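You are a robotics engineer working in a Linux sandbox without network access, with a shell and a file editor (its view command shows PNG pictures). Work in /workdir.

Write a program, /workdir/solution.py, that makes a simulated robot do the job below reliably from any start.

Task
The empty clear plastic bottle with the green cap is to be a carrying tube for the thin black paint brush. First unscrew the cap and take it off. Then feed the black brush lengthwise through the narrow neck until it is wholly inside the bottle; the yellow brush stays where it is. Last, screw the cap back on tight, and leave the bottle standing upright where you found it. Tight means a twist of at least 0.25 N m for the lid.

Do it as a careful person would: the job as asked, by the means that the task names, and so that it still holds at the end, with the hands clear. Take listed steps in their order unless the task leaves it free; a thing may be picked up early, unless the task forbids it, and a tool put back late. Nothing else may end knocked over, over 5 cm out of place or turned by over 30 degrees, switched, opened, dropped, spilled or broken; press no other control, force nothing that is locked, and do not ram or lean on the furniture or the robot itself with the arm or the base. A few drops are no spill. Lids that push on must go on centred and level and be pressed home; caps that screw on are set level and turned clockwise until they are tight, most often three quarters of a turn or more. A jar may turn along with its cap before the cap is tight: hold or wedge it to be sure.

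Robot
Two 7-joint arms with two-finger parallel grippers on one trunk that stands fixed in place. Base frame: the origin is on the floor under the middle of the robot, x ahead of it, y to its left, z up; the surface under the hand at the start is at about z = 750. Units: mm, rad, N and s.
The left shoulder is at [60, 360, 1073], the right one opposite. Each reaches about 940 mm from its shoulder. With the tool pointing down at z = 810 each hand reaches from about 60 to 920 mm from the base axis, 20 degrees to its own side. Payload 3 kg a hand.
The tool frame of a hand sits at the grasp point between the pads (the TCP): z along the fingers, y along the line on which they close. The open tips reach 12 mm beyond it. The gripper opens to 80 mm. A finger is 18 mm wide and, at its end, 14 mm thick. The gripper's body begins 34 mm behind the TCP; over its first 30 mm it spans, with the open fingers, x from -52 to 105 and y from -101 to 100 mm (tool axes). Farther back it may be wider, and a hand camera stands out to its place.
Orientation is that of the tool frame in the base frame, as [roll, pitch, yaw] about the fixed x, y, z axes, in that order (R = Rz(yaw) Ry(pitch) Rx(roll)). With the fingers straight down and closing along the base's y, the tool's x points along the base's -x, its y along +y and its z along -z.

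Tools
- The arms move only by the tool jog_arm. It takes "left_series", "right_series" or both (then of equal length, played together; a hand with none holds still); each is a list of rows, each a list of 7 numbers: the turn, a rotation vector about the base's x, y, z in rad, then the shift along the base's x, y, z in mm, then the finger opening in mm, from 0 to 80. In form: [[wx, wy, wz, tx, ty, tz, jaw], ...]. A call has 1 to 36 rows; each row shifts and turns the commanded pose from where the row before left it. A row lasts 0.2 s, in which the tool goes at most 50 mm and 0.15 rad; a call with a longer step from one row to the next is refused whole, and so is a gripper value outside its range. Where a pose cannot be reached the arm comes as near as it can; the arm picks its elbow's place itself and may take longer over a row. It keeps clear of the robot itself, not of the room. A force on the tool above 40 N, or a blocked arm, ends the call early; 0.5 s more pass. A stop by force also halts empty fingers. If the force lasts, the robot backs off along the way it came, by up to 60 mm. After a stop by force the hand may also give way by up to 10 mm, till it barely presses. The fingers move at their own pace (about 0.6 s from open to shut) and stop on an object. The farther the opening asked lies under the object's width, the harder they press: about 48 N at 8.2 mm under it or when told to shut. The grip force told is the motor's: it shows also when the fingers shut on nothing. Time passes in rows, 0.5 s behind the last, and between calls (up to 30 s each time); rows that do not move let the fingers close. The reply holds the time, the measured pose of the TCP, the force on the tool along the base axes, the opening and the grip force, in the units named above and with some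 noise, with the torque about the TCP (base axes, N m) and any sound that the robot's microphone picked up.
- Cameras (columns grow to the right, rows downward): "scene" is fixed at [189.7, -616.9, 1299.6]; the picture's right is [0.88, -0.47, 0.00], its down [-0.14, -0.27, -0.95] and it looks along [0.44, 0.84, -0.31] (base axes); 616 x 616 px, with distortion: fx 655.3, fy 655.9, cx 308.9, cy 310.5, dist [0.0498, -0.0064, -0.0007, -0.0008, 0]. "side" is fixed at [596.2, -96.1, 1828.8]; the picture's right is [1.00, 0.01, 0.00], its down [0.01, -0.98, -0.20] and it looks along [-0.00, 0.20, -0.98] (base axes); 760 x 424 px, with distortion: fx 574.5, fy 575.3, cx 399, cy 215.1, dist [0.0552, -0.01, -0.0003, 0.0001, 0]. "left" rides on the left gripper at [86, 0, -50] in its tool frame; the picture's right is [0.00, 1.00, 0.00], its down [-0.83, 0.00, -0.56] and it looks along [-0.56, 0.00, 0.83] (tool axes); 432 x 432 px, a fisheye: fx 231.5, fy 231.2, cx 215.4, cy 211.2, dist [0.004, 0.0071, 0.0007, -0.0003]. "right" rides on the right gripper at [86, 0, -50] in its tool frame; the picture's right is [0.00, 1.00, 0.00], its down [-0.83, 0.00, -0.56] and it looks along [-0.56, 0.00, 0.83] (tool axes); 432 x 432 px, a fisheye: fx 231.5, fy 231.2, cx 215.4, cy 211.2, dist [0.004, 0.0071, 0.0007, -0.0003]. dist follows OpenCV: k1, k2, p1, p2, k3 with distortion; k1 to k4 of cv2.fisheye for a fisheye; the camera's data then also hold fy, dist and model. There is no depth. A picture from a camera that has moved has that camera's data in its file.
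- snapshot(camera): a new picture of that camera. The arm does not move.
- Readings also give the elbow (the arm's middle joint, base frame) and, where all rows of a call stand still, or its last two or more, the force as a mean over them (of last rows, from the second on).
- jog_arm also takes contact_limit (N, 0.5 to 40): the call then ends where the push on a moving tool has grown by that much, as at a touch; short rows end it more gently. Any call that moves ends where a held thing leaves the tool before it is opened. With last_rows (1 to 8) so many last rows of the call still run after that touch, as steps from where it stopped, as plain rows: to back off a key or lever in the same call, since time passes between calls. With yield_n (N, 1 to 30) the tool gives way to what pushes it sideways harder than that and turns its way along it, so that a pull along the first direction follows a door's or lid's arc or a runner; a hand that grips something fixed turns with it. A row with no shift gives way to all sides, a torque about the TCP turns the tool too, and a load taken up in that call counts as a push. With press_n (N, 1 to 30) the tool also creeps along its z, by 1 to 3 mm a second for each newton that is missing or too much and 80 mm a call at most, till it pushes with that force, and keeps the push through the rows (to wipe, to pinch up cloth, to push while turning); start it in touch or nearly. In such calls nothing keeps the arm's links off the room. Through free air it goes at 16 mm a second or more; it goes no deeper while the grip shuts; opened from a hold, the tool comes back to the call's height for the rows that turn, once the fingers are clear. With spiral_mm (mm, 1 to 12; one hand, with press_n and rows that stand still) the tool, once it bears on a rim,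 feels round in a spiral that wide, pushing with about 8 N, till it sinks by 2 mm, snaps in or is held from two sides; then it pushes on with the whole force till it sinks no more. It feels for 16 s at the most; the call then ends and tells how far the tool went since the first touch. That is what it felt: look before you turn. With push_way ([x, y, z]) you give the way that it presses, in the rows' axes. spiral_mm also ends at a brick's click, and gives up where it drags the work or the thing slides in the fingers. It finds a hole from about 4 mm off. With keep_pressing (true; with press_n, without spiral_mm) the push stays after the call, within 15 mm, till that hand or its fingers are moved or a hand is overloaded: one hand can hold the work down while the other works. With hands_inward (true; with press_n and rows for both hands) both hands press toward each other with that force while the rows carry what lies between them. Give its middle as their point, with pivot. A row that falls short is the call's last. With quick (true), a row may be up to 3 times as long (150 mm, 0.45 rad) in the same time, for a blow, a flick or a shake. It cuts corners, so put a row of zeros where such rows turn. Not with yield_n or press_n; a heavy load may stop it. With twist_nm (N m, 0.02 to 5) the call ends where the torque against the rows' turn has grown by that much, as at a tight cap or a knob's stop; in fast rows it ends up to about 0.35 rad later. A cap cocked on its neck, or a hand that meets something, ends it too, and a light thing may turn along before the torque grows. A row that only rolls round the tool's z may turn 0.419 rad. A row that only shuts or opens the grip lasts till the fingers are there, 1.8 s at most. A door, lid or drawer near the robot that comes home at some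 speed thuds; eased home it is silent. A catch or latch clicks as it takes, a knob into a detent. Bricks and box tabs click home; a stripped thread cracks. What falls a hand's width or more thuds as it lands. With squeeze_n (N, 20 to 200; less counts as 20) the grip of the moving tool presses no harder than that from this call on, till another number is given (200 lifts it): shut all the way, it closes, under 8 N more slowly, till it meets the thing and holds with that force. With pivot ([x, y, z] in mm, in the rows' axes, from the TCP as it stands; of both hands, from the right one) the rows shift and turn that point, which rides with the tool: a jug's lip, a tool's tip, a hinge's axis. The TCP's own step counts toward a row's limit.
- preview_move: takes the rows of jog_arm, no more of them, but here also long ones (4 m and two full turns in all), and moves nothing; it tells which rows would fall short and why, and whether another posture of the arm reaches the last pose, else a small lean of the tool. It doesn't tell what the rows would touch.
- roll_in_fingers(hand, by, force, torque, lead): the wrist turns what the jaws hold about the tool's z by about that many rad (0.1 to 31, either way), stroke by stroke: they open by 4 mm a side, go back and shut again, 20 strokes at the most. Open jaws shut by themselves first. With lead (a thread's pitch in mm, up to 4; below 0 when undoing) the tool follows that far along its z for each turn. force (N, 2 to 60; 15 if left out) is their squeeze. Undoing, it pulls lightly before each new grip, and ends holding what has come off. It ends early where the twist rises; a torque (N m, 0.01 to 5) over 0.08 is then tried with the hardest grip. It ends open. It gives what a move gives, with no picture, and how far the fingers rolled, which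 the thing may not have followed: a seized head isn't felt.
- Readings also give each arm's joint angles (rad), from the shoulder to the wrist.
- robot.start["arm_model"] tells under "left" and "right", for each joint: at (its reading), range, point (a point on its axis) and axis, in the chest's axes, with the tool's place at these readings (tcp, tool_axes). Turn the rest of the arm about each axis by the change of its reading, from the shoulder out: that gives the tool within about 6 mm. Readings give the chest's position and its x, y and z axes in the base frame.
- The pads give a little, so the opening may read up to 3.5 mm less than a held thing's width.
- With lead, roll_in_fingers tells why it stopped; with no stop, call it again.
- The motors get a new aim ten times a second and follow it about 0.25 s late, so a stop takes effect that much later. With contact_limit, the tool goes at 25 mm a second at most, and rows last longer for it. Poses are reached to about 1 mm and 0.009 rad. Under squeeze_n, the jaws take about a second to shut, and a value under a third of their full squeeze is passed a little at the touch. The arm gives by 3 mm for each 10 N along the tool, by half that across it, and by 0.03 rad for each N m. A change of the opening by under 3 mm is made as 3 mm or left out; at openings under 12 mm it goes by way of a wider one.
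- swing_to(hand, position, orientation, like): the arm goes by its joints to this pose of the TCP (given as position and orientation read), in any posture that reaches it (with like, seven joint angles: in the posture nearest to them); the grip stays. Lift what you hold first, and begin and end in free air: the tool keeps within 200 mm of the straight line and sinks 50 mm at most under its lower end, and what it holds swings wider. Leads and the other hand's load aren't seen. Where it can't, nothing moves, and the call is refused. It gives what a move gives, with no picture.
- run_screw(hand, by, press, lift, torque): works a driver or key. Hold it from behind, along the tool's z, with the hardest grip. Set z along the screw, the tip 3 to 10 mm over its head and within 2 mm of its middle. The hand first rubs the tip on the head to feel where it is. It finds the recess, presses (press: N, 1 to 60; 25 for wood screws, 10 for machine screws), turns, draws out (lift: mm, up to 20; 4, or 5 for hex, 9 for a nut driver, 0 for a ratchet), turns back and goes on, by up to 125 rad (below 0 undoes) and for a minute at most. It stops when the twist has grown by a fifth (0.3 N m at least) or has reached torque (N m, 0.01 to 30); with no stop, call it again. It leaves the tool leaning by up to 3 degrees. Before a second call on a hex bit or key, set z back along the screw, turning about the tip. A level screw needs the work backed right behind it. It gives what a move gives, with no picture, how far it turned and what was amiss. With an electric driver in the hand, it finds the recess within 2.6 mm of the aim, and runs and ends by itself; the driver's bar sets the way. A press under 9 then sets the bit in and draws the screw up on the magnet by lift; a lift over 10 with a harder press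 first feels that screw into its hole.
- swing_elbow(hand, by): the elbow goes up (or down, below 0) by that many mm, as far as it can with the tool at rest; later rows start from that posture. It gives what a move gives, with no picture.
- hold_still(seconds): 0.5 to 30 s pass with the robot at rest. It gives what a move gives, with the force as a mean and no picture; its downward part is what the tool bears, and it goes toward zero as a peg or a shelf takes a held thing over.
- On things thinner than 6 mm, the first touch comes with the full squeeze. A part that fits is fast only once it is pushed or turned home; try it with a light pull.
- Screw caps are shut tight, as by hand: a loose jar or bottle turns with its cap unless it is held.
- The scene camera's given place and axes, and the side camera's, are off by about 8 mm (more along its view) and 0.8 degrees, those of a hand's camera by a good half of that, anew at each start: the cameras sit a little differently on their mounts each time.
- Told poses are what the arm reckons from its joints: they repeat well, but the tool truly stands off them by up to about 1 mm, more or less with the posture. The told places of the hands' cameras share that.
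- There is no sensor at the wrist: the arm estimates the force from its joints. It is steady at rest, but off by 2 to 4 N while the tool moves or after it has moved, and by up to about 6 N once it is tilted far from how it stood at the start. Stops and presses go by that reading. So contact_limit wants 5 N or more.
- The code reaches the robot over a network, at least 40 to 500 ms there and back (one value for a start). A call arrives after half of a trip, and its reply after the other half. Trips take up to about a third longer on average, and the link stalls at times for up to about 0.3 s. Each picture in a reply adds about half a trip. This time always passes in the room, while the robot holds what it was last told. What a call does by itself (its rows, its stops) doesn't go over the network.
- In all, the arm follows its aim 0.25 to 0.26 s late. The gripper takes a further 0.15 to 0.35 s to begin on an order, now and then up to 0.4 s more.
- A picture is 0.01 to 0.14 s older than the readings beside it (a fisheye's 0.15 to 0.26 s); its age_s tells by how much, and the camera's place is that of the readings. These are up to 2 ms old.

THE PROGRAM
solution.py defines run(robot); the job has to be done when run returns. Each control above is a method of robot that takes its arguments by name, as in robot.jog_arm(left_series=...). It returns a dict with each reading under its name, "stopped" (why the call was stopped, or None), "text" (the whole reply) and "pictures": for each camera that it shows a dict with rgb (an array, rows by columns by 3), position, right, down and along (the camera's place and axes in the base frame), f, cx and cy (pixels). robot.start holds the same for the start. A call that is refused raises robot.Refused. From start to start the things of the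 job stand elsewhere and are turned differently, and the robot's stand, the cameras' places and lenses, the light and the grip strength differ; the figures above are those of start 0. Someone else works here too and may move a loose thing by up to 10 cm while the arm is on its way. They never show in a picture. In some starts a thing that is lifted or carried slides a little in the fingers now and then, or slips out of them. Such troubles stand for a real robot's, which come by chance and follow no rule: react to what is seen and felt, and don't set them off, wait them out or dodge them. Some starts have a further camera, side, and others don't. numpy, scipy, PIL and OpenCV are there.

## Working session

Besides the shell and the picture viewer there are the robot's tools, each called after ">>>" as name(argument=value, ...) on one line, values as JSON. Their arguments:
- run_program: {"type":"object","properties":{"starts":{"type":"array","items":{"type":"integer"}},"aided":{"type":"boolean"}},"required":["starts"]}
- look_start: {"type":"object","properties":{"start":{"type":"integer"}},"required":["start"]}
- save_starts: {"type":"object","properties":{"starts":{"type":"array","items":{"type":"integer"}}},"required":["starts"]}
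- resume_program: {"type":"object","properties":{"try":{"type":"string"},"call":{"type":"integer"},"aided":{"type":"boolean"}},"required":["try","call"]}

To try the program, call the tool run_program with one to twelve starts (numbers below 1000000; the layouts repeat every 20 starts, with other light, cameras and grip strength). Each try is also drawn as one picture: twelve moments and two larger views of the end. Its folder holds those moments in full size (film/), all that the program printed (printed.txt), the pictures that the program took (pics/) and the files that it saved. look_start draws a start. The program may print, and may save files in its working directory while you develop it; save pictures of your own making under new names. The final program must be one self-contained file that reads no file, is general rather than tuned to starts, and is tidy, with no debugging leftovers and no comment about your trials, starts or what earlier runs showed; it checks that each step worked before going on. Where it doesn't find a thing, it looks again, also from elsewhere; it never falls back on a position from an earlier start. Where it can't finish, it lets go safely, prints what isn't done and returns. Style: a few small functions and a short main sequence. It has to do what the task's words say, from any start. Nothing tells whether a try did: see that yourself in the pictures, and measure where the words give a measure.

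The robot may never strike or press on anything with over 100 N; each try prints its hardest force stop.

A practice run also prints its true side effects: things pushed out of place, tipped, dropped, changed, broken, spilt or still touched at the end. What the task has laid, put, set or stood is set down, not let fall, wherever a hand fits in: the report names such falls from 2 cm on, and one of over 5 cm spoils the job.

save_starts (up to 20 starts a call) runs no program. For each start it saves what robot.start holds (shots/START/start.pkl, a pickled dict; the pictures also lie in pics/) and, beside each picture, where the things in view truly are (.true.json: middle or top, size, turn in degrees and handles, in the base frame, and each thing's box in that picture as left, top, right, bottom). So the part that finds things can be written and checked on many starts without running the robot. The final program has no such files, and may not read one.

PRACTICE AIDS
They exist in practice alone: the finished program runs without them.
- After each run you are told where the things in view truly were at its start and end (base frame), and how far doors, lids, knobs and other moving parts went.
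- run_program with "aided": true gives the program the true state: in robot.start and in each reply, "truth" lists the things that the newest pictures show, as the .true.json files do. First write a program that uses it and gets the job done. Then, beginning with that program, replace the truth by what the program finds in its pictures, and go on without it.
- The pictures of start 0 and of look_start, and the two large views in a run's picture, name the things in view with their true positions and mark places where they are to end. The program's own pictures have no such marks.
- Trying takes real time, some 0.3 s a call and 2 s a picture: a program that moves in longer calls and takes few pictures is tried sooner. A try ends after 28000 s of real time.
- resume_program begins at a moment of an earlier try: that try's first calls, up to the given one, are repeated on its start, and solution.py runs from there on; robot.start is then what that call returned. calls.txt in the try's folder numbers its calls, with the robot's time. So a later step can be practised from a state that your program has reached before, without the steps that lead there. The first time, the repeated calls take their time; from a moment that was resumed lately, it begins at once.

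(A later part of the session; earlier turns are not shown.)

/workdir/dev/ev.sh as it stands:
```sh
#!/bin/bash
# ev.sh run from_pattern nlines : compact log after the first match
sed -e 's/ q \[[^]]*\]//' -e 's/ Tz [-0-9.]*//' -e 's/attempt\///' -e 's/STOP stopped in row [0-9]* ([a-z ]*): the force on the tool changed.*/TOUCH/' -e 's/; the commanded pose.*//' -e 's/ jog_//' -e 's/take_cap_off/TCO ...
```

>>> run_program(starts=[42,44,45,47,53,54,55,56,57,58], aided=true)

```text
start 42: the program ran to its end; ended at 506 s after 223 calls; force stops 0; side effects: brush was pushed out of place; picture: runs/017_start42/film.png
truly, at the start (base frame, mm): soda bottle middle [408.0, -231.0, 866.0], turned -144.0 degrees; black paint brush middle [480.0, 100.0, 753.0], turned -180.0 degrees; lid middle [408.0, -231.0, 978.0], turned -144.0 degrees
truly, at the end (base frame, mm): soda bottle middle [408.0, -237.0, 866.0], turned -156.0 degrees; black paint brush middle [400.0, -237.0, 844.0], turned -148.0 degrees; lid middle [408.0, -237.0, 978.0], turned 175.0 degrees
take_cap_off: the left hand was stopped: test drop of cap
feed_brush: the left hand was stopped: test drop of brush

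start 44: the program ran to its end; ended at 422 s after 190 calls; force stops 0; side effects: none; picture: runs/017_start44/film.png
truly, at the start (base frame, mm): soda bottle middle [337.0, -244.0, 866.0], turned 9.0 degrees; black paint brush middle [480.0, 150.0, 753.0], turned -180.0 degrees; lid middle [337.0, -244.0, 978.0], turned 9.0 degrees
truly, at the end (base frame, mm): soda bottle middle [339.0, -245.0, 866.0], turned 8.0 degrees; black paint brush middle [344.0, -252.0, 844.0], turned -170.0 degrees; lid middle [339.0, -245.0, 979.0], turned 101.0 degrees
feed_brush: the left hand was stopped: test drop of brush
put_cap_on: the left hand was stopped: test drop of cap
return_bottle: the right hand was stopped: test drop of bottle

start 45: the program ran to its end; ended at 483 s after 214 calls; force stops 0; side effects: none; picture: runs/017_start45/film.png
truly, at the start (base frame, mm): soda bottle middle [408.0, -305.0, 866.0], turned -99.0 degrees; black paint brush middle [480.0, 100.0, 753.0], turned -180.0 degrees; lid middle [408.0, -305.0, 978.0], turned -99.0 degrees
truly, at the end (base frame, mm): soda bottle middle [407.0, -304.0, 866.0], turned -108.0 degrees; black paint brush middle [410.0, -310.0, 844.0], turned 163.0 degrees; lid middle [407.0, -304.0, 978.0], turned -16.0 degrees
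take_cap_off: the left hand was stopped: test drop of cap
feed_brush: the left hand was stopped: test drop of brush
return_bottle: the bottle does not stand where it was found

start 47: the program ran to its end; ended at 607 s after 273 calls; force stops 0; side effects: none; picture: runs/017_start47/film.png
truly, at the start (base frame, mm): soda bottle middle [570.0, -54.0, 866.0], turned 154.0 degrees; black paint brush middle [480.0, 150.0, 753.0], turned -180.0 degrees; lid middle [570.0, -54.0, 978.0], turned 154.0 degrees
truly, at the end (base frame, mm): soda bottle middle [569.0, -55.0, 866.0], turned 148.0 degrees; black paint brush middle [565.0, -47.0, 844.0], turned 30.0 degrees; lid middle [606.0, -24.0, 758.0], turned -44.0 degrees
take_cap_off: the right hand was stopped: test drop of bottle
feed_brush: the left hand was stopped: test drop of brush
put_cap_on: the left hand was stopped: test drop of cap
put_cap_on: the cap is not where it was seen
put_cap_on: the cap is not where it was seen
put_cap_on: the cap does not go onto the neck
put_cap_on: the cap does not go onto the neck
Not done: put_cap_on, return_bottle

start 53: the program ran to its end; ended at 443 s after 200 calls; force stops 0; side effects: none; picture: runs/017_start53/film.png
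truly, at the start (base frame, mm): soda bottle middle [677.0, -195.0, 866.0], turned 141.0 degrees; black paint brush middle [480.0, 100.0, 753.0], turned 180.0 degrees; lid middle [677.0, -195.0, 978.0], turned 141.0 degrees
truly, at the end (base frame, mm): soda bottle middle [674.0, -200.0, 866.0], turned 136.0 degrees; black paint brush middle [668.0, -194.0, 844.0], turned -49.0 degrees; lid middle [674.0, -200.0, 978.0], turned -144.0 degrees
take_cap_off: the right hand was stopped: test drop of bottle
take_cap_off: the left hand was stopped: test drop of cap
feed_brush: the left hand was stopped: test drop of brush

start 54: the program ran to its end; ended at 341 s after 164 calls; force stops 0; side effects: none; picture: runs/017_start54/film.png
truly, at the start (base frame, mm): soda bottle middle [462.0, -309.0, 866.0], turned -141.0 degrees; black paint brush middle [480.0, 100.0, 753.0], turned -180.0 degrees; lid middle [462.0, -309.0, 978.0], turned -141.0 degrees
truly, at the end (base frame, mm): soda bottle middle [459.0, -305.0, 866.0], turned -135.0 degrees; black paint brush middle [461.0, -310.0, 844.0], turned -11.0 degrees; lid middle [459.0, -305.0, 979.0], turned -40.0 degrees
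take_cap_off: the right hand was stopped: test drop of bottle
feed_brush: the left hand was stopped: test drop of brush
put_cap_on: the left hand was stopped: test drop of cap

start 55: the program ran to its end; ended at 227 s after 114 calls; force stops 0; side effects: soda was pushed out of place; soda is still touched; picture: runs/017_start55/film.png
truly, at the start (base frame, mm): soda bottle middle [377.0, -90.0, 866.0], turned -4.0 degrees; black paint brush middle [480.0, 150.0, 753.0], turned -180.0 degrees; lid middle [377.0, -90.0, 978.0], turned -4.0 degrees; yellow paint brush middle [620.0, 190.0, 753.0], turned -180.0 degrees
truly, at the end (base frame, mm): soda bottle middle [501.0, -191.0, 868.0], turned -31.0 degrees; black paint brush middle [501.0, -184.0, 845.0], turned 10.0 degrees; lid middle [589.0, -51.0, 758.0], turned -28.0 degrees; yellow paint brush middle [620.0, 190.0, 753.0], turned -180.0 degrees
take_cap_off: the left hand was stopped: test drop of cap
feed_brush: the left hand was stopped: test drop of brush
put_cap_on: the left hand does not reach [ 500. -191. 1031.]
put_cap_on: the left hand does not reach [ 500. -191. 1031.]
put_cap_on: the left hand does not reach [ 500. -191. 1031.]
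put_cap_on: the left hand does not reach [ 500. -191. 1031.]
put_cap_on: the left hand does not reach [ 500. -191. 1031.]
let_go: the left hand does not reach [ 450.  300. 1230.]
let_go: the left hand does not reach [ 450.  300. 1230.]
Not done: put_cap_on, return_bottle

start 56: the program ran to its end; ended at 450 s after 221 calls; force stops 0; side effects: none; picture: runs/017_start56/film.png
truly, at the start (base frame, mm): soda bottle middle [443.0, -126.0, 866.0], turned -123.0 degrees; black paint brush middle [480.0, 200.0, 753.0], turned 180.0 degrees; lid middle [443.0, -126.0, 978.0], turned -123.0 degrees
truly, at the end (base frame, mm): soda bottle middle [442.0, -129.0, 866.0], turned -122.0 degrees; black paint brush middle [436.0, -125.0, 844.0], turned 3.0 degrees; lid middle [442.0, -129.0, 978.0], turned -38.0 degrees
take_cap_off: the left hand was stopped: test drop of cap
feed_brush: the left hand was stopped: test drop of brush
put_cap_on: the right hand was stopped: test drop of bottle
return_bottle: the bottle does not stand where it was found

start 57: the program ran to its end; ended at 360 s after 165 calls; force stops 1, the hardest at 40 N; side effects: none; picture: runs/017_start57/film.png
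truly, at the start (base frame, mm): soda bottle middle [625.0, -20.0, 866.0], turned -132.0 degrees; black paint brush middle [480.0, 200.0, 753.0], turned 180.0 degrees; lid middle [625.0, -20.0, 978.0], turned -132.0 degrees
truly, at the end (base frame, mm): soda bottle middle [624.0, -20.0, 866.0], turned -137.0 degrees; black paint brush middle [626.0, -13.0, 844.0], turned -31.0 degrees; lid middle [624.0, -20.0, 979.0], turned -51.0 degrees
take_cap_off: the right hand was stopped: test drop of bottle
feed_brush: the left hand was stopped: test drop of brush
put_cap_on: the left hand was stopped: test drop of cap

start 58: the program ran to its end; ended at 572 s after 258 calls; force stops 1, the hardest at 40 N; side effects: none; picture: runs/017_start58/film.png
truly, at the start (base frame, mm): soda bottle middle [679.0, -231.0, 866.0], turned 126.0 degrees; black paint brush middle [480.0, 150.0, 753.0], turned 180.0 degrees; lid middle [679.0, -231.0, 978.0], turned 126.0 degrees
truly, at the end (base frame, mm): soda bottle middle [680.0, -230.0, 866.0], turned 117.0 degrees; black paint brush middle [685.0, -229.0, 844.0], turned -56.0 degrees; lid middle [680.0, -230.0, 978.0], turned 66.0 degrees
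take_cap_off: the left hand was stopped: test drop of cap
feed_brush: the brush did not go through the neck
put_cap_on: the left hand was stopped: stopped in row 8 (left hand): the held thing left the tool; the commanded pose is now the measured one
put_cap_on: the right hand was stopped: test drop of bottle
```

```bash
cd /workdir && echo 55; grep -A9 "DROPPED brush" runs/017_start55/log.txt | sed -e 's/ F \[[^]]*\] Tz [-0-9.]*//; s/attempt.//' | grep -v "truth\|see_" | cut -c1-150; echo 57; grep -B4 -A3 "40 N\|above" runs/017_start57/log.txt | sed -e 's/ q \[[^]]*\]//; s/attempt.//' | grep -v fit_green| cut -c1-210 | head -12; echo 58;  grep -B5 -A3 "40 N\|above" runs/017_start58/log.txt | sed -e 's/ q \[[^]]*\]//; s/attempt.//' | grep -v fit_green | cut -c1-210 | head -12; dev/ev.sh 017_start58 see_brush_tip 12 | grep -v snap; echo 42; dev/ev.sh 017_start42 "DROPPED brush" 16 | grep -v snap
```

```text
55
DROPPED brush [ 479.7  179.4 1030.8]
SETBACK the left hand was stopped: test drop of brush
 65 t146 feed_brush/pick_brush/search jog_ L [479.5, 179.4, 1059.4] w 79.9 q [0.2, -0.3, 0.1, 2.4, 0.1, 1.0, -0.5]   
 67 feed_brush/pick_brush/search snap left #11
 68 t151 feed_brush/pick_brush jog_ L [430.3, 159.8, 841.0] w 79.9 q [0.2, 0.1, 0.3, 2.7, -0.1, 0.4, 0.9]   
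 70 feed_brush/pick_brush snap left #12
57
 73 feed_brush/pick_brush snap left #12
      truth soda[500, -188, 868] y-120 t0  | blac[480, 200, 753] y180 t89  | lid[590, -49, 758] y-127 t0 
       see_brush [[478.97, 114.0, 753.0], [479.2, 245.01, 753.0]]
 74 t161 feed_brush/pick_brush jog_ L [479.1, 256.6, 772.3] w 26.4 F [-2.7, 0.6, 1.2] Tz 0.04   
 75 t163 feed_brush/pick_brush jog_ L [478.9, 256.7, 762.9] w 26.4 F [-0.7, 0.3, 0.1] Tz -0.04 {'contact_limit': 5} ['stops so far: 1, the hardest at 40 N'] STOP stopped in row 7 (left hand): the force on the t
 76 t164 feed_brush/pick_brush jog_ L [478.9, 256.8, 763.9] w 26.4 F [-0.9, 0.4, -0.4] Tz -0.11  ['stops so far: 1, the hardest at 40 N'] 
 77 t166 feed_brush/pick_brush jog_ L [478.9, 256.7, 763.9] w 4.6 F [-0.9, 0.4, -0.4] Tz -0.11 {'squeeze_n': 30} ['stops so far: 1, the hardest at 40 N'] 
 78 t168 feed_brush/pick_brush jog_ L [478.7, 256.7, 803.0] w 4.6 F [-0.7, 0.1, -0.2] Tz 0.03  ['stops so far: 1, the hardest at 40 N'] 
 79 t170 feed_brush jog_ L [478.8, 256.5, 1030.2] w 4.6 F [-1.1, 1.1, -0.6] Tz -0.05  ['stops so far: 1, the hardest at 40 N'] 
 80 t175 feed_brush jog_ L [480.9, 180.5, 1030.0] w 4.6 F [-1.2, 1.4, 1.0] Tz 0.0  ['stops so far: 1, the hardest at 40 N'] 
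 81 t180 feed_brush jog_ L [480.4, 180.3, 1029.9] w 4.6 F [-3.4, 1.0, 4.0] Tz 0.7  ['stops so far: 1, the hardest at 40 N'] 
 83 feed_brush snap right #13
58
 49 t115 feed_brush/pick_brush jog_ L [480.2, 194.0, 839.6] w 80.0 F [0.1, -0.9, 0.5] Tz 0.31   
 51 feed_brush/pick_brush snap left #10
      truth soda[500, -188, 868] y156 t0  | blac[480, 150, 753] y180 t89  | lid[760, 101, 758] y156 t180 
       see_brush [[479.04, 61.0, 753.0], [479.72, 195.01, 753.0]]
 52 t118 feed_brush/pick_brush jog_ L [480.0, 207.6, 772.4] w 25.9 F [-0.2, -1.1, 0.4] Tz 0.2   
 53 t120 feed_brush/pick_brush jog_ L [480.0, 207.7, 763.0] w 25.9 F [-0.2, -0.7, 0.0] Tz 0.1 {'contact_limit': 5} ['stops so far: 1, the hardest at 40 N'] STOP stopped in row 7 (left hand): the force on the to
 54 t121 feed_brush/pick_brush jog_ L [480.3, 207.5, 763.9] w 25.9 F [0.1, 0.1, -0.6] Tz 0.06  ['stops so far: 1, the hardest at 40 N'] 
 55 t124 feed_brush/pick_brush jog_ L [480.2, 207.5, 763.9] w 4.6 F [0.1, 0.0, -0.5] Tz 0.06 {'squeeze_n': 30} ['stops so far: 1, the hardest at 40 N'] 
 56 t126 feed_brush/pick_brush jog_ L [479.5, 207.7, 803.2] w 4.6 F [0.2, -1.0, 0.7] Tz 0.04  ['stops so far: 1, the hardest at 40 N'] 
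 57 t130 feed_brush jog_ L [479.9, 180.1, 1030.6] w 4.6 F [0.0, -0.3, 0.3] Tz -0.06  ['stops so far: 1, the hardest at 40 N'] 
 58 t135 feed_brush jog_ L [480.0, 180.1, 1030.2] w 4.6 F [-0.4, -3.4, -1.8] Tz -0.04  ['stops so far: 1, the hardest at 40 N'] 
 60 feed_brush snap right #11
       see_brush_tip [-147.0, -0.5, 18.67]
 65 t145 FB L [500.7, -175.7, 1141.8] w 4.6 F [-0.5, -2.7, -2.8]  ['stops so far: 1, the hardest at 40 N'] 
 66 t151 FB L [500.5, -175.5, 1023.1] w 4.6 F [0.4, -2.4, -2.8]  ['stops so far: 1, the hardest at 40 N'] 
 67 t152 FB L [500.5, -175.5, 1023.0] w 50.2 F [0.4, -2.4, -2.8]  ['heard: thud', 'stops so far: 1, the hardest at 40 N'] 
 68 t155 FB L [500.6, -175.5, 1023.0] w 0.0 F [0.4, -2.4, -2.9]  ['stops so far: 1, the hardest at 40 N'] 
DROPPED brush [ 500.6 -175.5 1023. ]
SETBACK the brush did not go through the neck
      truth soda[500, -188, 868] y156 t0  | blac[500, -181, 845] y-14 t5 inL[-177.5, -0.8, 13.8] | lid[760, 101, 758] y156 t180 
       see_inside 1.0
 72 t166 PCO/TCO/look_at_neck L [499.1, -187.0, 1031.8] w 80.0 F [0.9, -0.1, 0.1]  ['stops so far: 1, the hardest at 40 N'] 
 73 t170 PCO/TCO/look_at_neck L [498.8, -187.6, 1031.1] w 80.0 F [0.3, -0.6, -0.2]  ['stops so far: 1, the hardest at 40 N'] 
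42
DROPPED brush [ 494.3  -81.9 1187.3]
SETBACK the left hand was stopped: test drop of brush
      truth soda[500, -189, 868] y-157 t0  | blac[586, -45, 753] y-63 t89 inL[-436.0, -80.9, -41.3] | lid[595, 178, 758] y-5 t180 
       see_inside 0.0
 68 t150 FB/pick_brush/search L [480.4, 180.1, 1060.8] w 80.0 F [0.2, 0.6, 0.7]   
 69 t152 FB/pick_brush/search L [480.7, 180.0, 1059.5] w 80.0 F [0.7, 0.3, 1.8]   
      truth soda[500, -189, 868] y-157 t0  | blac[586, -45, 753] y-63 t89  | lid[595, 178, 758] y-5 t180 
       see_brush None
 72 t156 FB/pick_brush/search L [449.7, -60.2, 1060.4] w 80.0 F [-0.3, -0.8, 0.3]   
      truth soda[500, -189, 868] y-157 t0  | blac[586, -45, 753] y-63 t89  | lid[595, 178, 758] y-5 t180 
       see_brush [[513.91, -80.83, 753.0], [627.83, -23.66, 753.0]]
 75 t162 FB/pick_brush L [627.3, -23.6, 1029.6] w 80.0 F [-0.5, 0.2, -0.8]   
 76 t164 FB/pick_brush L [628.6, -23.5, 839.6] w 80.0 F [1.2, 0.8, -1.2]   
```

```bash
cd /workdir && dev/ev.sh 017_start47 "DROPPED cap" 260 | grep -E "truth|see_(loose|green|held|band)|SETBACK|TOUCH|spiral|squeeze" | sed 's/| blac[^|]*//' | uniq | cut -c1-150 | head -70
```

```text
SETBACK the left hand was stopped: test drop of cap
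      truth soda[500, -189, 868] y158 t0  | lid[342, 66, 758] y-42 t180 
       see_band [499.45, -189.37, 752.27]
      truth soda[500, -189, 868] y158 t0  | lid[342, 66, 758] y-42 t180 
       see_green_spot [615.0, 200.0, 750.0]
      truth soda[500, -189, 868] y158 t0  | lid[342, 66, 758] y-42 t180 
       see_loose_cap None
SETBACK the cap is not where it was seen
      truth soda[500, -189, 868] y158 t0  | lid[342, 66, 758] y-42 t180 
       see_band [499.75, -189.16, 752.3]
      truth soda[500, -189, 868] y158 t0  | lid[342, 66, 758] y-42 t180 
       see_green_spot [615.0, 200.0, 750.0]
      truth soda[500, -189, 868] y158 t0  | lid[342, 66, 758] y-42 t180 
       see_loose_cap None
SETBACK the cap is not where it was seen
      truth soda[500, -189, 868] y158 t0  | lid[342, 66, 758] y-42 t180 
       see_band [499.76, -189.45, 752.0]
      truth soda[500, -189, 868] y158 t0  | lid[342, 66, 758] y-42 t180 
       see_green_spot None
      truth soda[500, -189, 868] y158 t0  | lid[342, 66, 758] y-42 t180 
       see_green_spot [343.0, 67.0, 750.0]
      truth soda[500, -189, 868] y158 t0  | lid[342, 66, 758] y-42 t180 
       see_loose_cap [[341.48, 65.38, 757.5], [0.0, 0.0, 1.0]]
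198 t438 PCO/pick_cap/grip_cap L [341.3, 65.5, 765.2] w 30.4 F [-0.1, 1.3, 0.0] {'squeeze_n': 40}  
      truth soda[500, -189, 868] y158 t0  | lid[500, -189, 1009] y-42 t180 in[0.3, -0.2, 7.2]
       see_held_cap [[-0.55, 0.38, 6.47], 0.02]
205 t451 PCO/seat_cap L [500.1, -189.9, 999.6] w 30.4 F [-0.7, 0.7, 0.4]   TOUCH
      truth soda[500, -189, 867] y158 t0  | lid[501, -189, 992] y-42 t180 in[1.3, 0.4, 7.5]
       see_held_cap [[0.04, 0.41, 5.94], 0.01]
209 t471 PCO/seat_cap L [502.7, -185.1, 998.7] w 30.4 F [-2.5, 0.7, 7.4] {'press_n': 8, 'spiral_mm': 5} ['the left tool went since the first touch: [2
      truth soda[501, -189, 867] y158 t1  | lid[503, -184, 991] y-42 t180 in[1.1, -0.4, 7.7]
       see_held_cap [[-0.17, 0.07, 6.48], 0.04]
SETBACK the cap does not go onto the neck
217 t485 PCO/TCO/set_cap_down L [589.6, -50.4, 773.4] w 29.8 F [-0.1, 1.1, 0.9]   TOUCH
      truth soda[500, -189, 867] y158 t0  | lid[590, -49, 758] y-43 t180 
       see_band [499.42, -189.19, 751.54]
      truth soda[500, -189, 867] y158 t0  | lid[590, -49, 758] y-43 t180 
       see_green_spot [591.0, -52.0, 750.0]
      truth soda[500, -189, 867] y158 t0  | lid[590, -49, 758] y-43 t180 
       see_loose_cap [[589.46, -50.5, 757.5], [0.0, 0.0, 1.0]]
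239 t529 PCO/pick_cap/grip_cap L [589.4, -51.1, 764.3] w 30.4 F [-0.9, 1.2, 0.0] {'squeeze_n': 40}  
      truth soda[500, -189, 867] y158 t0  | lid[500, -188, 1007] y-42 t179 in[1.7, -0.1, 9.2]
       see_held_cap [[-0.61, 0.16, 8.48], 0.01]
246 t540 PCO/seat_cap L [499.2, -190.5, 1000.4] w 30.1 F [1.8, 0.7, 0.7]   TOUCH
      truth soda[500, -190, 867] y158 t0  | lid[500, -189, 991] y-42 t179 in[1.0, 0.3, 9.4]
       see_held_cap [[-0.41, 0.08, 8.23], 0.0]
250 t561 PCO/seat_cap L [501.2, -185.6, 1000.2] w 30.1 F [-2.9, -0.2, 8.0] {'press_n': 8, 'spiral_mm': 5} ['the left tool went since the first touch: 
      truth soda[501, -189, 867] y158 t0  | lid[502, -185, 991] y-42 t180 in[0.8, 0.3, 9.1]
       see_held_cap [[-0.91, 0.13, 8.31], 0.02]
SETBACK the cap does not go onto the neck
258 t575 let_go/set_cap_down L [590.0, -50.8, 767.3] w 30.1 F [1.1, 1.4, 1.1]   TOUCH
266 t595 let_go/return_bottle/stand_bottle R [570.4, -58.3, 848.1] w 56.2 F [-0.5, 0.9, 2.3]   TOUCH
      truth soda[569, -55, 866] y148 t0  | lid[606, -24, 758] y-44 t180 
       see_band [568.75, -57.57, 750.0]
```

```bash
cd /workdir; ls; cat dev/build.sh; wc -l dev/main.py; sed -n 1,330p dev/main.py
```

```text
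dev
pics
runs
shots
solution.py
start0
#!/bin/bash
cd /workdir
if [ "$1" = dev ]; then cat dev/main.py dev/wrap.py $2 > solution.py; else cp dev/main.py solution.py; fi
python3 -c "import ast;ast.parse(open('solution.py').read())"
773 dev/main.py
"""Puts the black paint brush into the bottle and screws the cap back on.

The right hand takes the bottle from the side, stands it where the left hand reaches it
well, holds it there and puts it back at the end. The left hand handles the cap and the
brush. Units: mm, rad, N; base frame.
"""
from collections import namedtuple

import cv2
import numpy as np
from scipy import ndimage
from scipy.optimize import least_squares
from scipy.spatial.transform import Rotation

UP = np.array([0.0, 0.0, 1.0])
TABLE_Z = 750.0
FINGER_TIP = 12.5                 # beyond the TCP
PAD_CENTRE = (4.9, 2.1, 0.1)      # tool x, y outside the opening, z

# The bottle is described by its foot, the middle of its base; heights count from there.
Band = namedtuple("Band", "middle radius height hollow")
CAPPED = Band(224.6, 15.1, 20.3, False)     # the green cap together with its seal ring
RING = Band(216.5, 15.5, 0.0, True)         # the green seal ring, which stays on the neck
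CAP = Band(7.5, 15.0, 14.7, False)          # the cap alone, on the table
WAIST, MOUTH, TIGHT_CAP = 86.0, 233.0, 228.0
CAP_GRIP = 6.3                    # the cap's middle lies so far beyond the TCP

HANDLE_LENGTH = 138.0             # the black part of the brush
FERRULE_GRIP = 12.0               # beyond the handle's thick end
BRUSH_RADIUS = 3.0

WORK_PLACE = np.array([500.0, -190.0, TABLE_Z])
CAP_PLACE = np.array([590.0, -50.0, TABLE_Z])
BRUSH_PLACE = np.array([480.0, 180.0, TABLE_Z])
SIDE_PLACES = np.array([[330.0, -410.0, TABLE_Z], [730.0, -410.0, TABLE_Z]])
LOOKOUTS = np.array([[x, y, TABLE_Z] for x, y in [(450, -60), (680, -100), (520, -220), (680, 170), (380, 170)]])
PARK = np.array([450.0, 300.0, TABLE_Z + 480])
CAP_YAW = -2.1                    # turns the left hand's slim side to the bottle
CLEAR_Z = TABLE_Z + 280           # a hand pointing down passes over the bottle


class Setback(Exception):
    """A step did not have the result that it should have."""


# ---------------------------------------------------------------- geometry

def unit(vector):
    return vector / np.linalg.norm(vector)


def turn(rotvec):
    return Rotation.from_rotvec(rotvec).as_matrix()


def angle_between(first, second):
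    return Rotation.from_matrix(first @ second.T).magnitude()


def heading(angle):
    return np.array([np.cos(angle), np.sin(angle), 0.0])


def bearing(vector):
    return np.arctan2(vector[1], vector[0])


def circle(count):
    angles = np.arange(count) * 2 * np.pi / count
    return np.c_[np.cos(angles), np.sin(angles)]


def distance(first, second):
    """As seen from above."""
    return np.linalg.norm((first - second)[:2])


def at_height(point, z):
    return np.array([point[0], point[1], z])


def pointing_down(yaw, lean=0.0):
    """Fingers down, the camera looking out toward yaw; lean tips the fingers that way."""
    return turn(UP * yaw) @ turn([0, np.pi - lean, 0])


def pointing_level(yaw):
    """Fingers level toward yaw, the camera on top."""
    return np.c_[UP, np.cross(heading(yaw), UP), heading(yaw)]


# ---------------------------------------------------------------- seeing

SPOKES, NORMALS = circle(60), circle(180)


class View:
    """A picture of a hand camera; mount corrects the camera's told place and axes."""

    def __init__(self, picture, mount):
        self.lens = picture
        self.rgb = picture["rgb"]
        told = Rotation.from_matrix([picture[k] for k in ("right", "down", "along")]).as_matrix()
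        self.origin = picture["position"] + mount[:3] @ told
        self.axes = turn(mount[3:]) @ told

    def project(self, points):
        lens = self.lens
        local = (points - self.origin) @ self.axes.T
        radius = np.hypot(local[..., 0], local[..., 1]) + 1e-9
        angle = np.arctan2(radius, local[..., 2])
        scale = angle * np.polyval([*lens["dist"][::-1], 1], angle ** 2) / radius
        return local[..., :2] * scale[..., None] * [lens["f"], lens["fy"]] + [lens["cx"], lens["cy"]]

    def green(self):
        return self.rgb @ np.array([-0.5, 1.0, -0.5])

    def bright(self):
        return self.rgb.max(2).astype(float)


def sample(image, pixels):
    return ndimage.map_coordinates(image, [pixels[..., 1], pixels[..., 0]], order=1)


def level_grid(centre, half):
    """Points 1 mm apart on a level square."""
    steps = np.arange(-half, half + 1.0)
    return centre + np.stack(np.meshgrid(steps, steps, [0.0], indexing="ij"), -1)[:, :, 0]


def dark_centre(view, pixel, half=55, zoom=3):
    """The middle of the largest dark patch near a pixel."""
    u, v = pixel.round().astype(int) - half
    patch = view.rgb[v:v + 2 * half, u:u + 2 * half].mean(2)
    dark, light = np.percentile(patch, [4, 60])
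    mask = cv2.resize(patch, None, fx=zoom, fy=zoom) < dark + 0.3 * (light - dark)
    labels, count = ndimage.label(ndimage.binary_opening(mask, np.ones((13, 13))))
    if not count:
        raise Setback("a finger pad is not to be seen")
    row, column = ndimage.center_of_mass(labels == np.bincount(labels.ravel())[1:].argmax() + 1)
    return np.array([u, v]) + (np.array([column, row]) + 0.5) / zoom - 0.5


def cylinder(centre, radius, height, axes=np.eye(3)):
    """Points on the two rims of a cylinder along the last of the axes."""
    rim = radius * circle(48)
    ends = [np.c_[rim, np.full(len(rim), z)] for z in (height / 2, -height / 2)]
    return centre + np.vstack(ends) @ axes.T


def outline(view, points, hub):
    """How far the points' convex outline lies from the pixel hub, along each spoke."""
    support = ((view.project(points) - hub) @ NORMALS.T).max(0)
    return (support / np.maximum(SPOKES @ NORMALS.T, 1e-3)).min(1)


def green_edge(view, points, span):
    """Where green ends along each spoke, within span pixels of the points' outline."""
    hub = view.project(points.mean(0))
    reach = outline(view, points, hub)[:, None] + np.arange(-span - 3, span + 3.1, 0.2)
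    profile = sample(view.green(), hub + reach[..., None] * SPOKES[:, None])
    fall = -5 * ndimage.gaussian_filter1d(profile, 5, axis=1, order=1)[:, 15:-15]
    return hub, reach[np.arange(len(SPOKES)), fall.argmax(1) + 15], fall.max(1) > 2.5


def fit_green(views, shape, guess, slack, spans=(7, 4, 2.5)):
    """Fits shape(parameters) to the green outline. Gives the parameters and the share that fits."""
    fitted = guess
    for span in spans:
        edges = [green_edge(view, shape(fitted), span) for view in views]
        clear = np.concatenate([edge[2] for edge in edges])

        def misfit(parameters):
            gaps = [outline(view, shape(parameters), hub) - reach
                    for view, (hub, reach, _) in zip(views, edges)]
            return np.r_[np.concatenate(gaps) * clear, (parameters - guess) / slack]

        result = least_squares(misfit, fitted, loss="cauchy", f_scale=span / 4, x_scale=slack)
        fitted = result.x
    return fitted, np.mean(clear & (np.abs(result.fun[:len(clear)]) < 1.6))


def spot_band(views, band, foot, half):
    """The foot, within half of the given one, at which the views best show the band."""
    grid = level_grid(foot + UP * band.middle, half + 30)
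    radius = np.linalg.norm(level_grid(np.zeros(3), 30), axis=2)
    inside = (radius < band.radius + 1) & (radius > (band.radius - 4 if band.hollow else -1))
    outside = (radius > band.radius + (4 if band.hollow else 10)) & (radius < 30)
    if band.hollow:
        outside |= radius < band.radius - 7
    kernel = inside / inside.sum() - outside / outside.sum()
    green = sum(sample(np.clip(view.green(), 0, 40), view.project(grid)) for view in views)
    score = cv2.filter2D(green, -1, kernel)[30:-30, 30:-30]
    return grid[30:-30, 30:-30].reshape(-1, 3)[score.argmax()] - UP * band.middle


def see_band(views, band, foot, half, z_slack=0.02):
    """The foot under the green band as the views show it, or None."""
    def shape(place):
        return cylinder(place + UP * band.middle, band.radius, band.height)

    guess = spot_band(views, band, foot, half)
    found, share = fit_green(views, shape, guess, np.array([10, 10, z_slack]))
    return found if share > (0.35 if band.hollow else 0.55) else None


def see_capped(views, foot):
    """Whether anything green covers the bottle's mouth."""
    top = level_grid(foot + UP * (MOUTH + 3), 8)
    return np.median([sample(view.green(), view.project(top)) for view in views]) > 12


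def see_green_spot(view, centre, bottle):
    """A place on the table near centre with something green that is not the bottle, or None."""
    for height in range(30, 240, 20):
        hull = cv2.convexHull(view.project(cylinder(bottle + UP * height, 40, 20)).astype(np.int32))
        view.rgb = cv2.fillConvexPoly(view.rgb.copy(), hull, (128, 128, 128))
    place = spot_band([view], CAP, centre, 250)
    green = sample(view.green(), view.project(level_grid(place + UP * CAP.middle, 8)))
    return place if np.median(green) > 10 else None


def see_loose_cap(views, place):
    """The middle of the cap near place and the way that its closed top faces, or None."""
    fits = []
    for lean, height, yaws in ((np.pi, CAP.middle, [0]), (np.pi / 2, CAP.radius, np.arange(4) * np.pi / 4)):
        def shape(pose):
            return cylinder(pose[:3], CAP.radius, CAP.height, pointing_down(pose[3], lean))

        guess = spot_band(views, CAP._replace(middle=height), place, 40) + UP * height
        for yaw in yaws:
            pose, share = fit_green(views, shape, np.r_[guess, yaw], np.array([10, 10, 3, 1]), (12, 6, 3))
            fits.append((share, pose[:3], at_height(pose, TABLE_Z + height), pointing_down(pose[3], lean)))
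    share, centre, middle, axes = max(fits, key=lambda fit: fit[0])
    if share < 0.55:
        return None
    view = max(views, key=lambda view: abs(unit(view.origin - centre) @ axes[:, 2]))
    facing = axes[:, 2] * np.sign((view.origin - centre) @ axes[:, 2])
    end = centre + facing * CAP.height / 2 + level_grid(np.zeros(3), 6) @ axes.T
    wall = cylinder(centre, CAP.radius - 2, CAP.height - 2, axes)
    end, wall = (sample(view.rgb[..., 1].astype(float), view.project(points)) for points in (end, wall))
    return middle, facing if np.percentile(end, 20) > 0.5 * np.percentile(wall, 90) else -facing


def see_held_cap(view, position, rotation):
    """The middle of the cap in the fingers and how it leans in them, or None."""
    def shape(pose):
        return cylinder(position + rotation @ pose[:3], CAP.radius, CAP.height, rotation @ turn([*pose[3:], 0]))

    pose, share = fit_green([view], shape, np.array([0, 0, CAP_GRIP, 0, 0]),
                            np.array([1, 1, 8, 0.1, 0.1]), spans=(12, 6, 3))
    return (pose[:3], np.linalg.norm(pose[3:])) if share > 0.4 else None


def see_brush(view, centre, half=280):
    """The thin and the thick end of the black handle on the table near centre, or None."""
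    grid = level_grid(at_height(centre, TABLE_Z + BRUSH_RADIUS), half)
    light = sample(view.bright(), view.project(grid))
    labels, _ = ndimage.label(light < 0.62 * ndimage.grey_closing(light, size=15) - 8, np.ones((3, 3)))
    for label in np.flatnonzero(np.bincount(labels.ravel()) > 200)[1:]:
        points = grid[labels == label]
        middle = points.mean(0)
        way, across = np.linalg.svd(points - middle, full_matrices=False)[2][:2]
        along = (points - middle) @ way
        beside = view.project(np.vstack([points + 12 * across, points - 12 * across]))
        on_wood = np.mean(sample(view.rgb @ np.array([1.0, 0, -1]), beside) > 15) > 0.75
        if on_wood and 0.7 < np.ptp(along) / HANDLE_LENGTH < 1.1 and np.std((points - middle) @ across) < 3:
            thin, thick = sorted([along.min(), along.max()], key=abs, reverse=True)
            return middle + thin * way, middle + thick * way
    return None


def see_brush_tip(view, position, rotation):
    """The free end of the held brush in the tool frame, or None."""
    y, z = np.meshgrid(np.arange(-25, 25.1, 0.5), np.arange(60, 0, -0.5))
    grid = np.stack([np.full_like(y, -HANDLE_LENGTH - FERRULE_GRIP + 3), y, z], -1)
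    light = sample(view.bright(), view.project(position + grid @ rotation.T))
    labels, _ = ndimage.label(light < 0.72 * ndimage.grey_closing(light, size=(1, 25)), np.ones((3, 3)))
    for label, (rows, columns) in enumerate(ndimage.find_objects(labels), 1):
        points = grid[labels == label]
        if points[0, 2] > 42 and np.ptp(points[:, 2]) > 12 and abs(points[:, 1].mean()) < 7:
            return points[-3:].mean(0)
    return None


def see_inside(view, empty, foot, half):
    """Whether a bar stands within half of the bottle's axis that the view empty does not show."""
    y, z = np.meshgrid(np.arange(-half, half, 0.5), np.arange(140, 176, 0.5))
    pixels = view.project(foot + y[..., None] * unit(np.cross(foot - view.origin, UP)) + z[..., None] * UP)
    change = np.log((view.rgb + 20.0) / (empty.rgb + 20.0))
    change = np.abs(change - np.median(change, axis=(0, 1))).max(2)
    return np.mean(ndimage.grey_opening(sample(change, pixels), size=(4, 4)).max(1) > 0.2) > 0.55


# ---------------------------------------------------------------- the hands

class Hand:
    """An arm with its gripper and camera. Both hands share the newest readings."""

    def __init__(self, robot, side, readings):
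        self.robot, self.side, self.readings = robot, side, readings
        self.shoulder = np.add(readings["chest position"], readings["arm_model"][side]["point"][0])
        self.jaw = 80.0
        self.mount = np.zeros(6)

    def reading(self, name):
        return np.array(self.readings[f"{self.side}_{name}"])

    @property
    def position(self):
        return self.reading("position")

    @property
    def rotation(self):
        return Rotation.from_euler("xyz", self.reading("orientation")).as_matrix()

    @property
    def holding(self):
        return self.jaw == 0 and self.reading("gripper_width") > 2

    def level_at(self, point):
        """A level pose for that point, turned inward so far that the wrist has room."""
        way = (point - self.shoulder)[:2]
        inward = np.interp(np.linalg.norm(way), [300, 900], [1.85, 0.45])
        return pointing_level(bearing(way) - np.sign(self.shoulder[1]) * inward)

    def down_at(self, point, yaw=None, lean=0.0):
        """Fingers down, as near to yaw as the wrist turns at that point; without yaw, in mid range."""
        middle = bearing(point - self.shoulder) - 0.9
```

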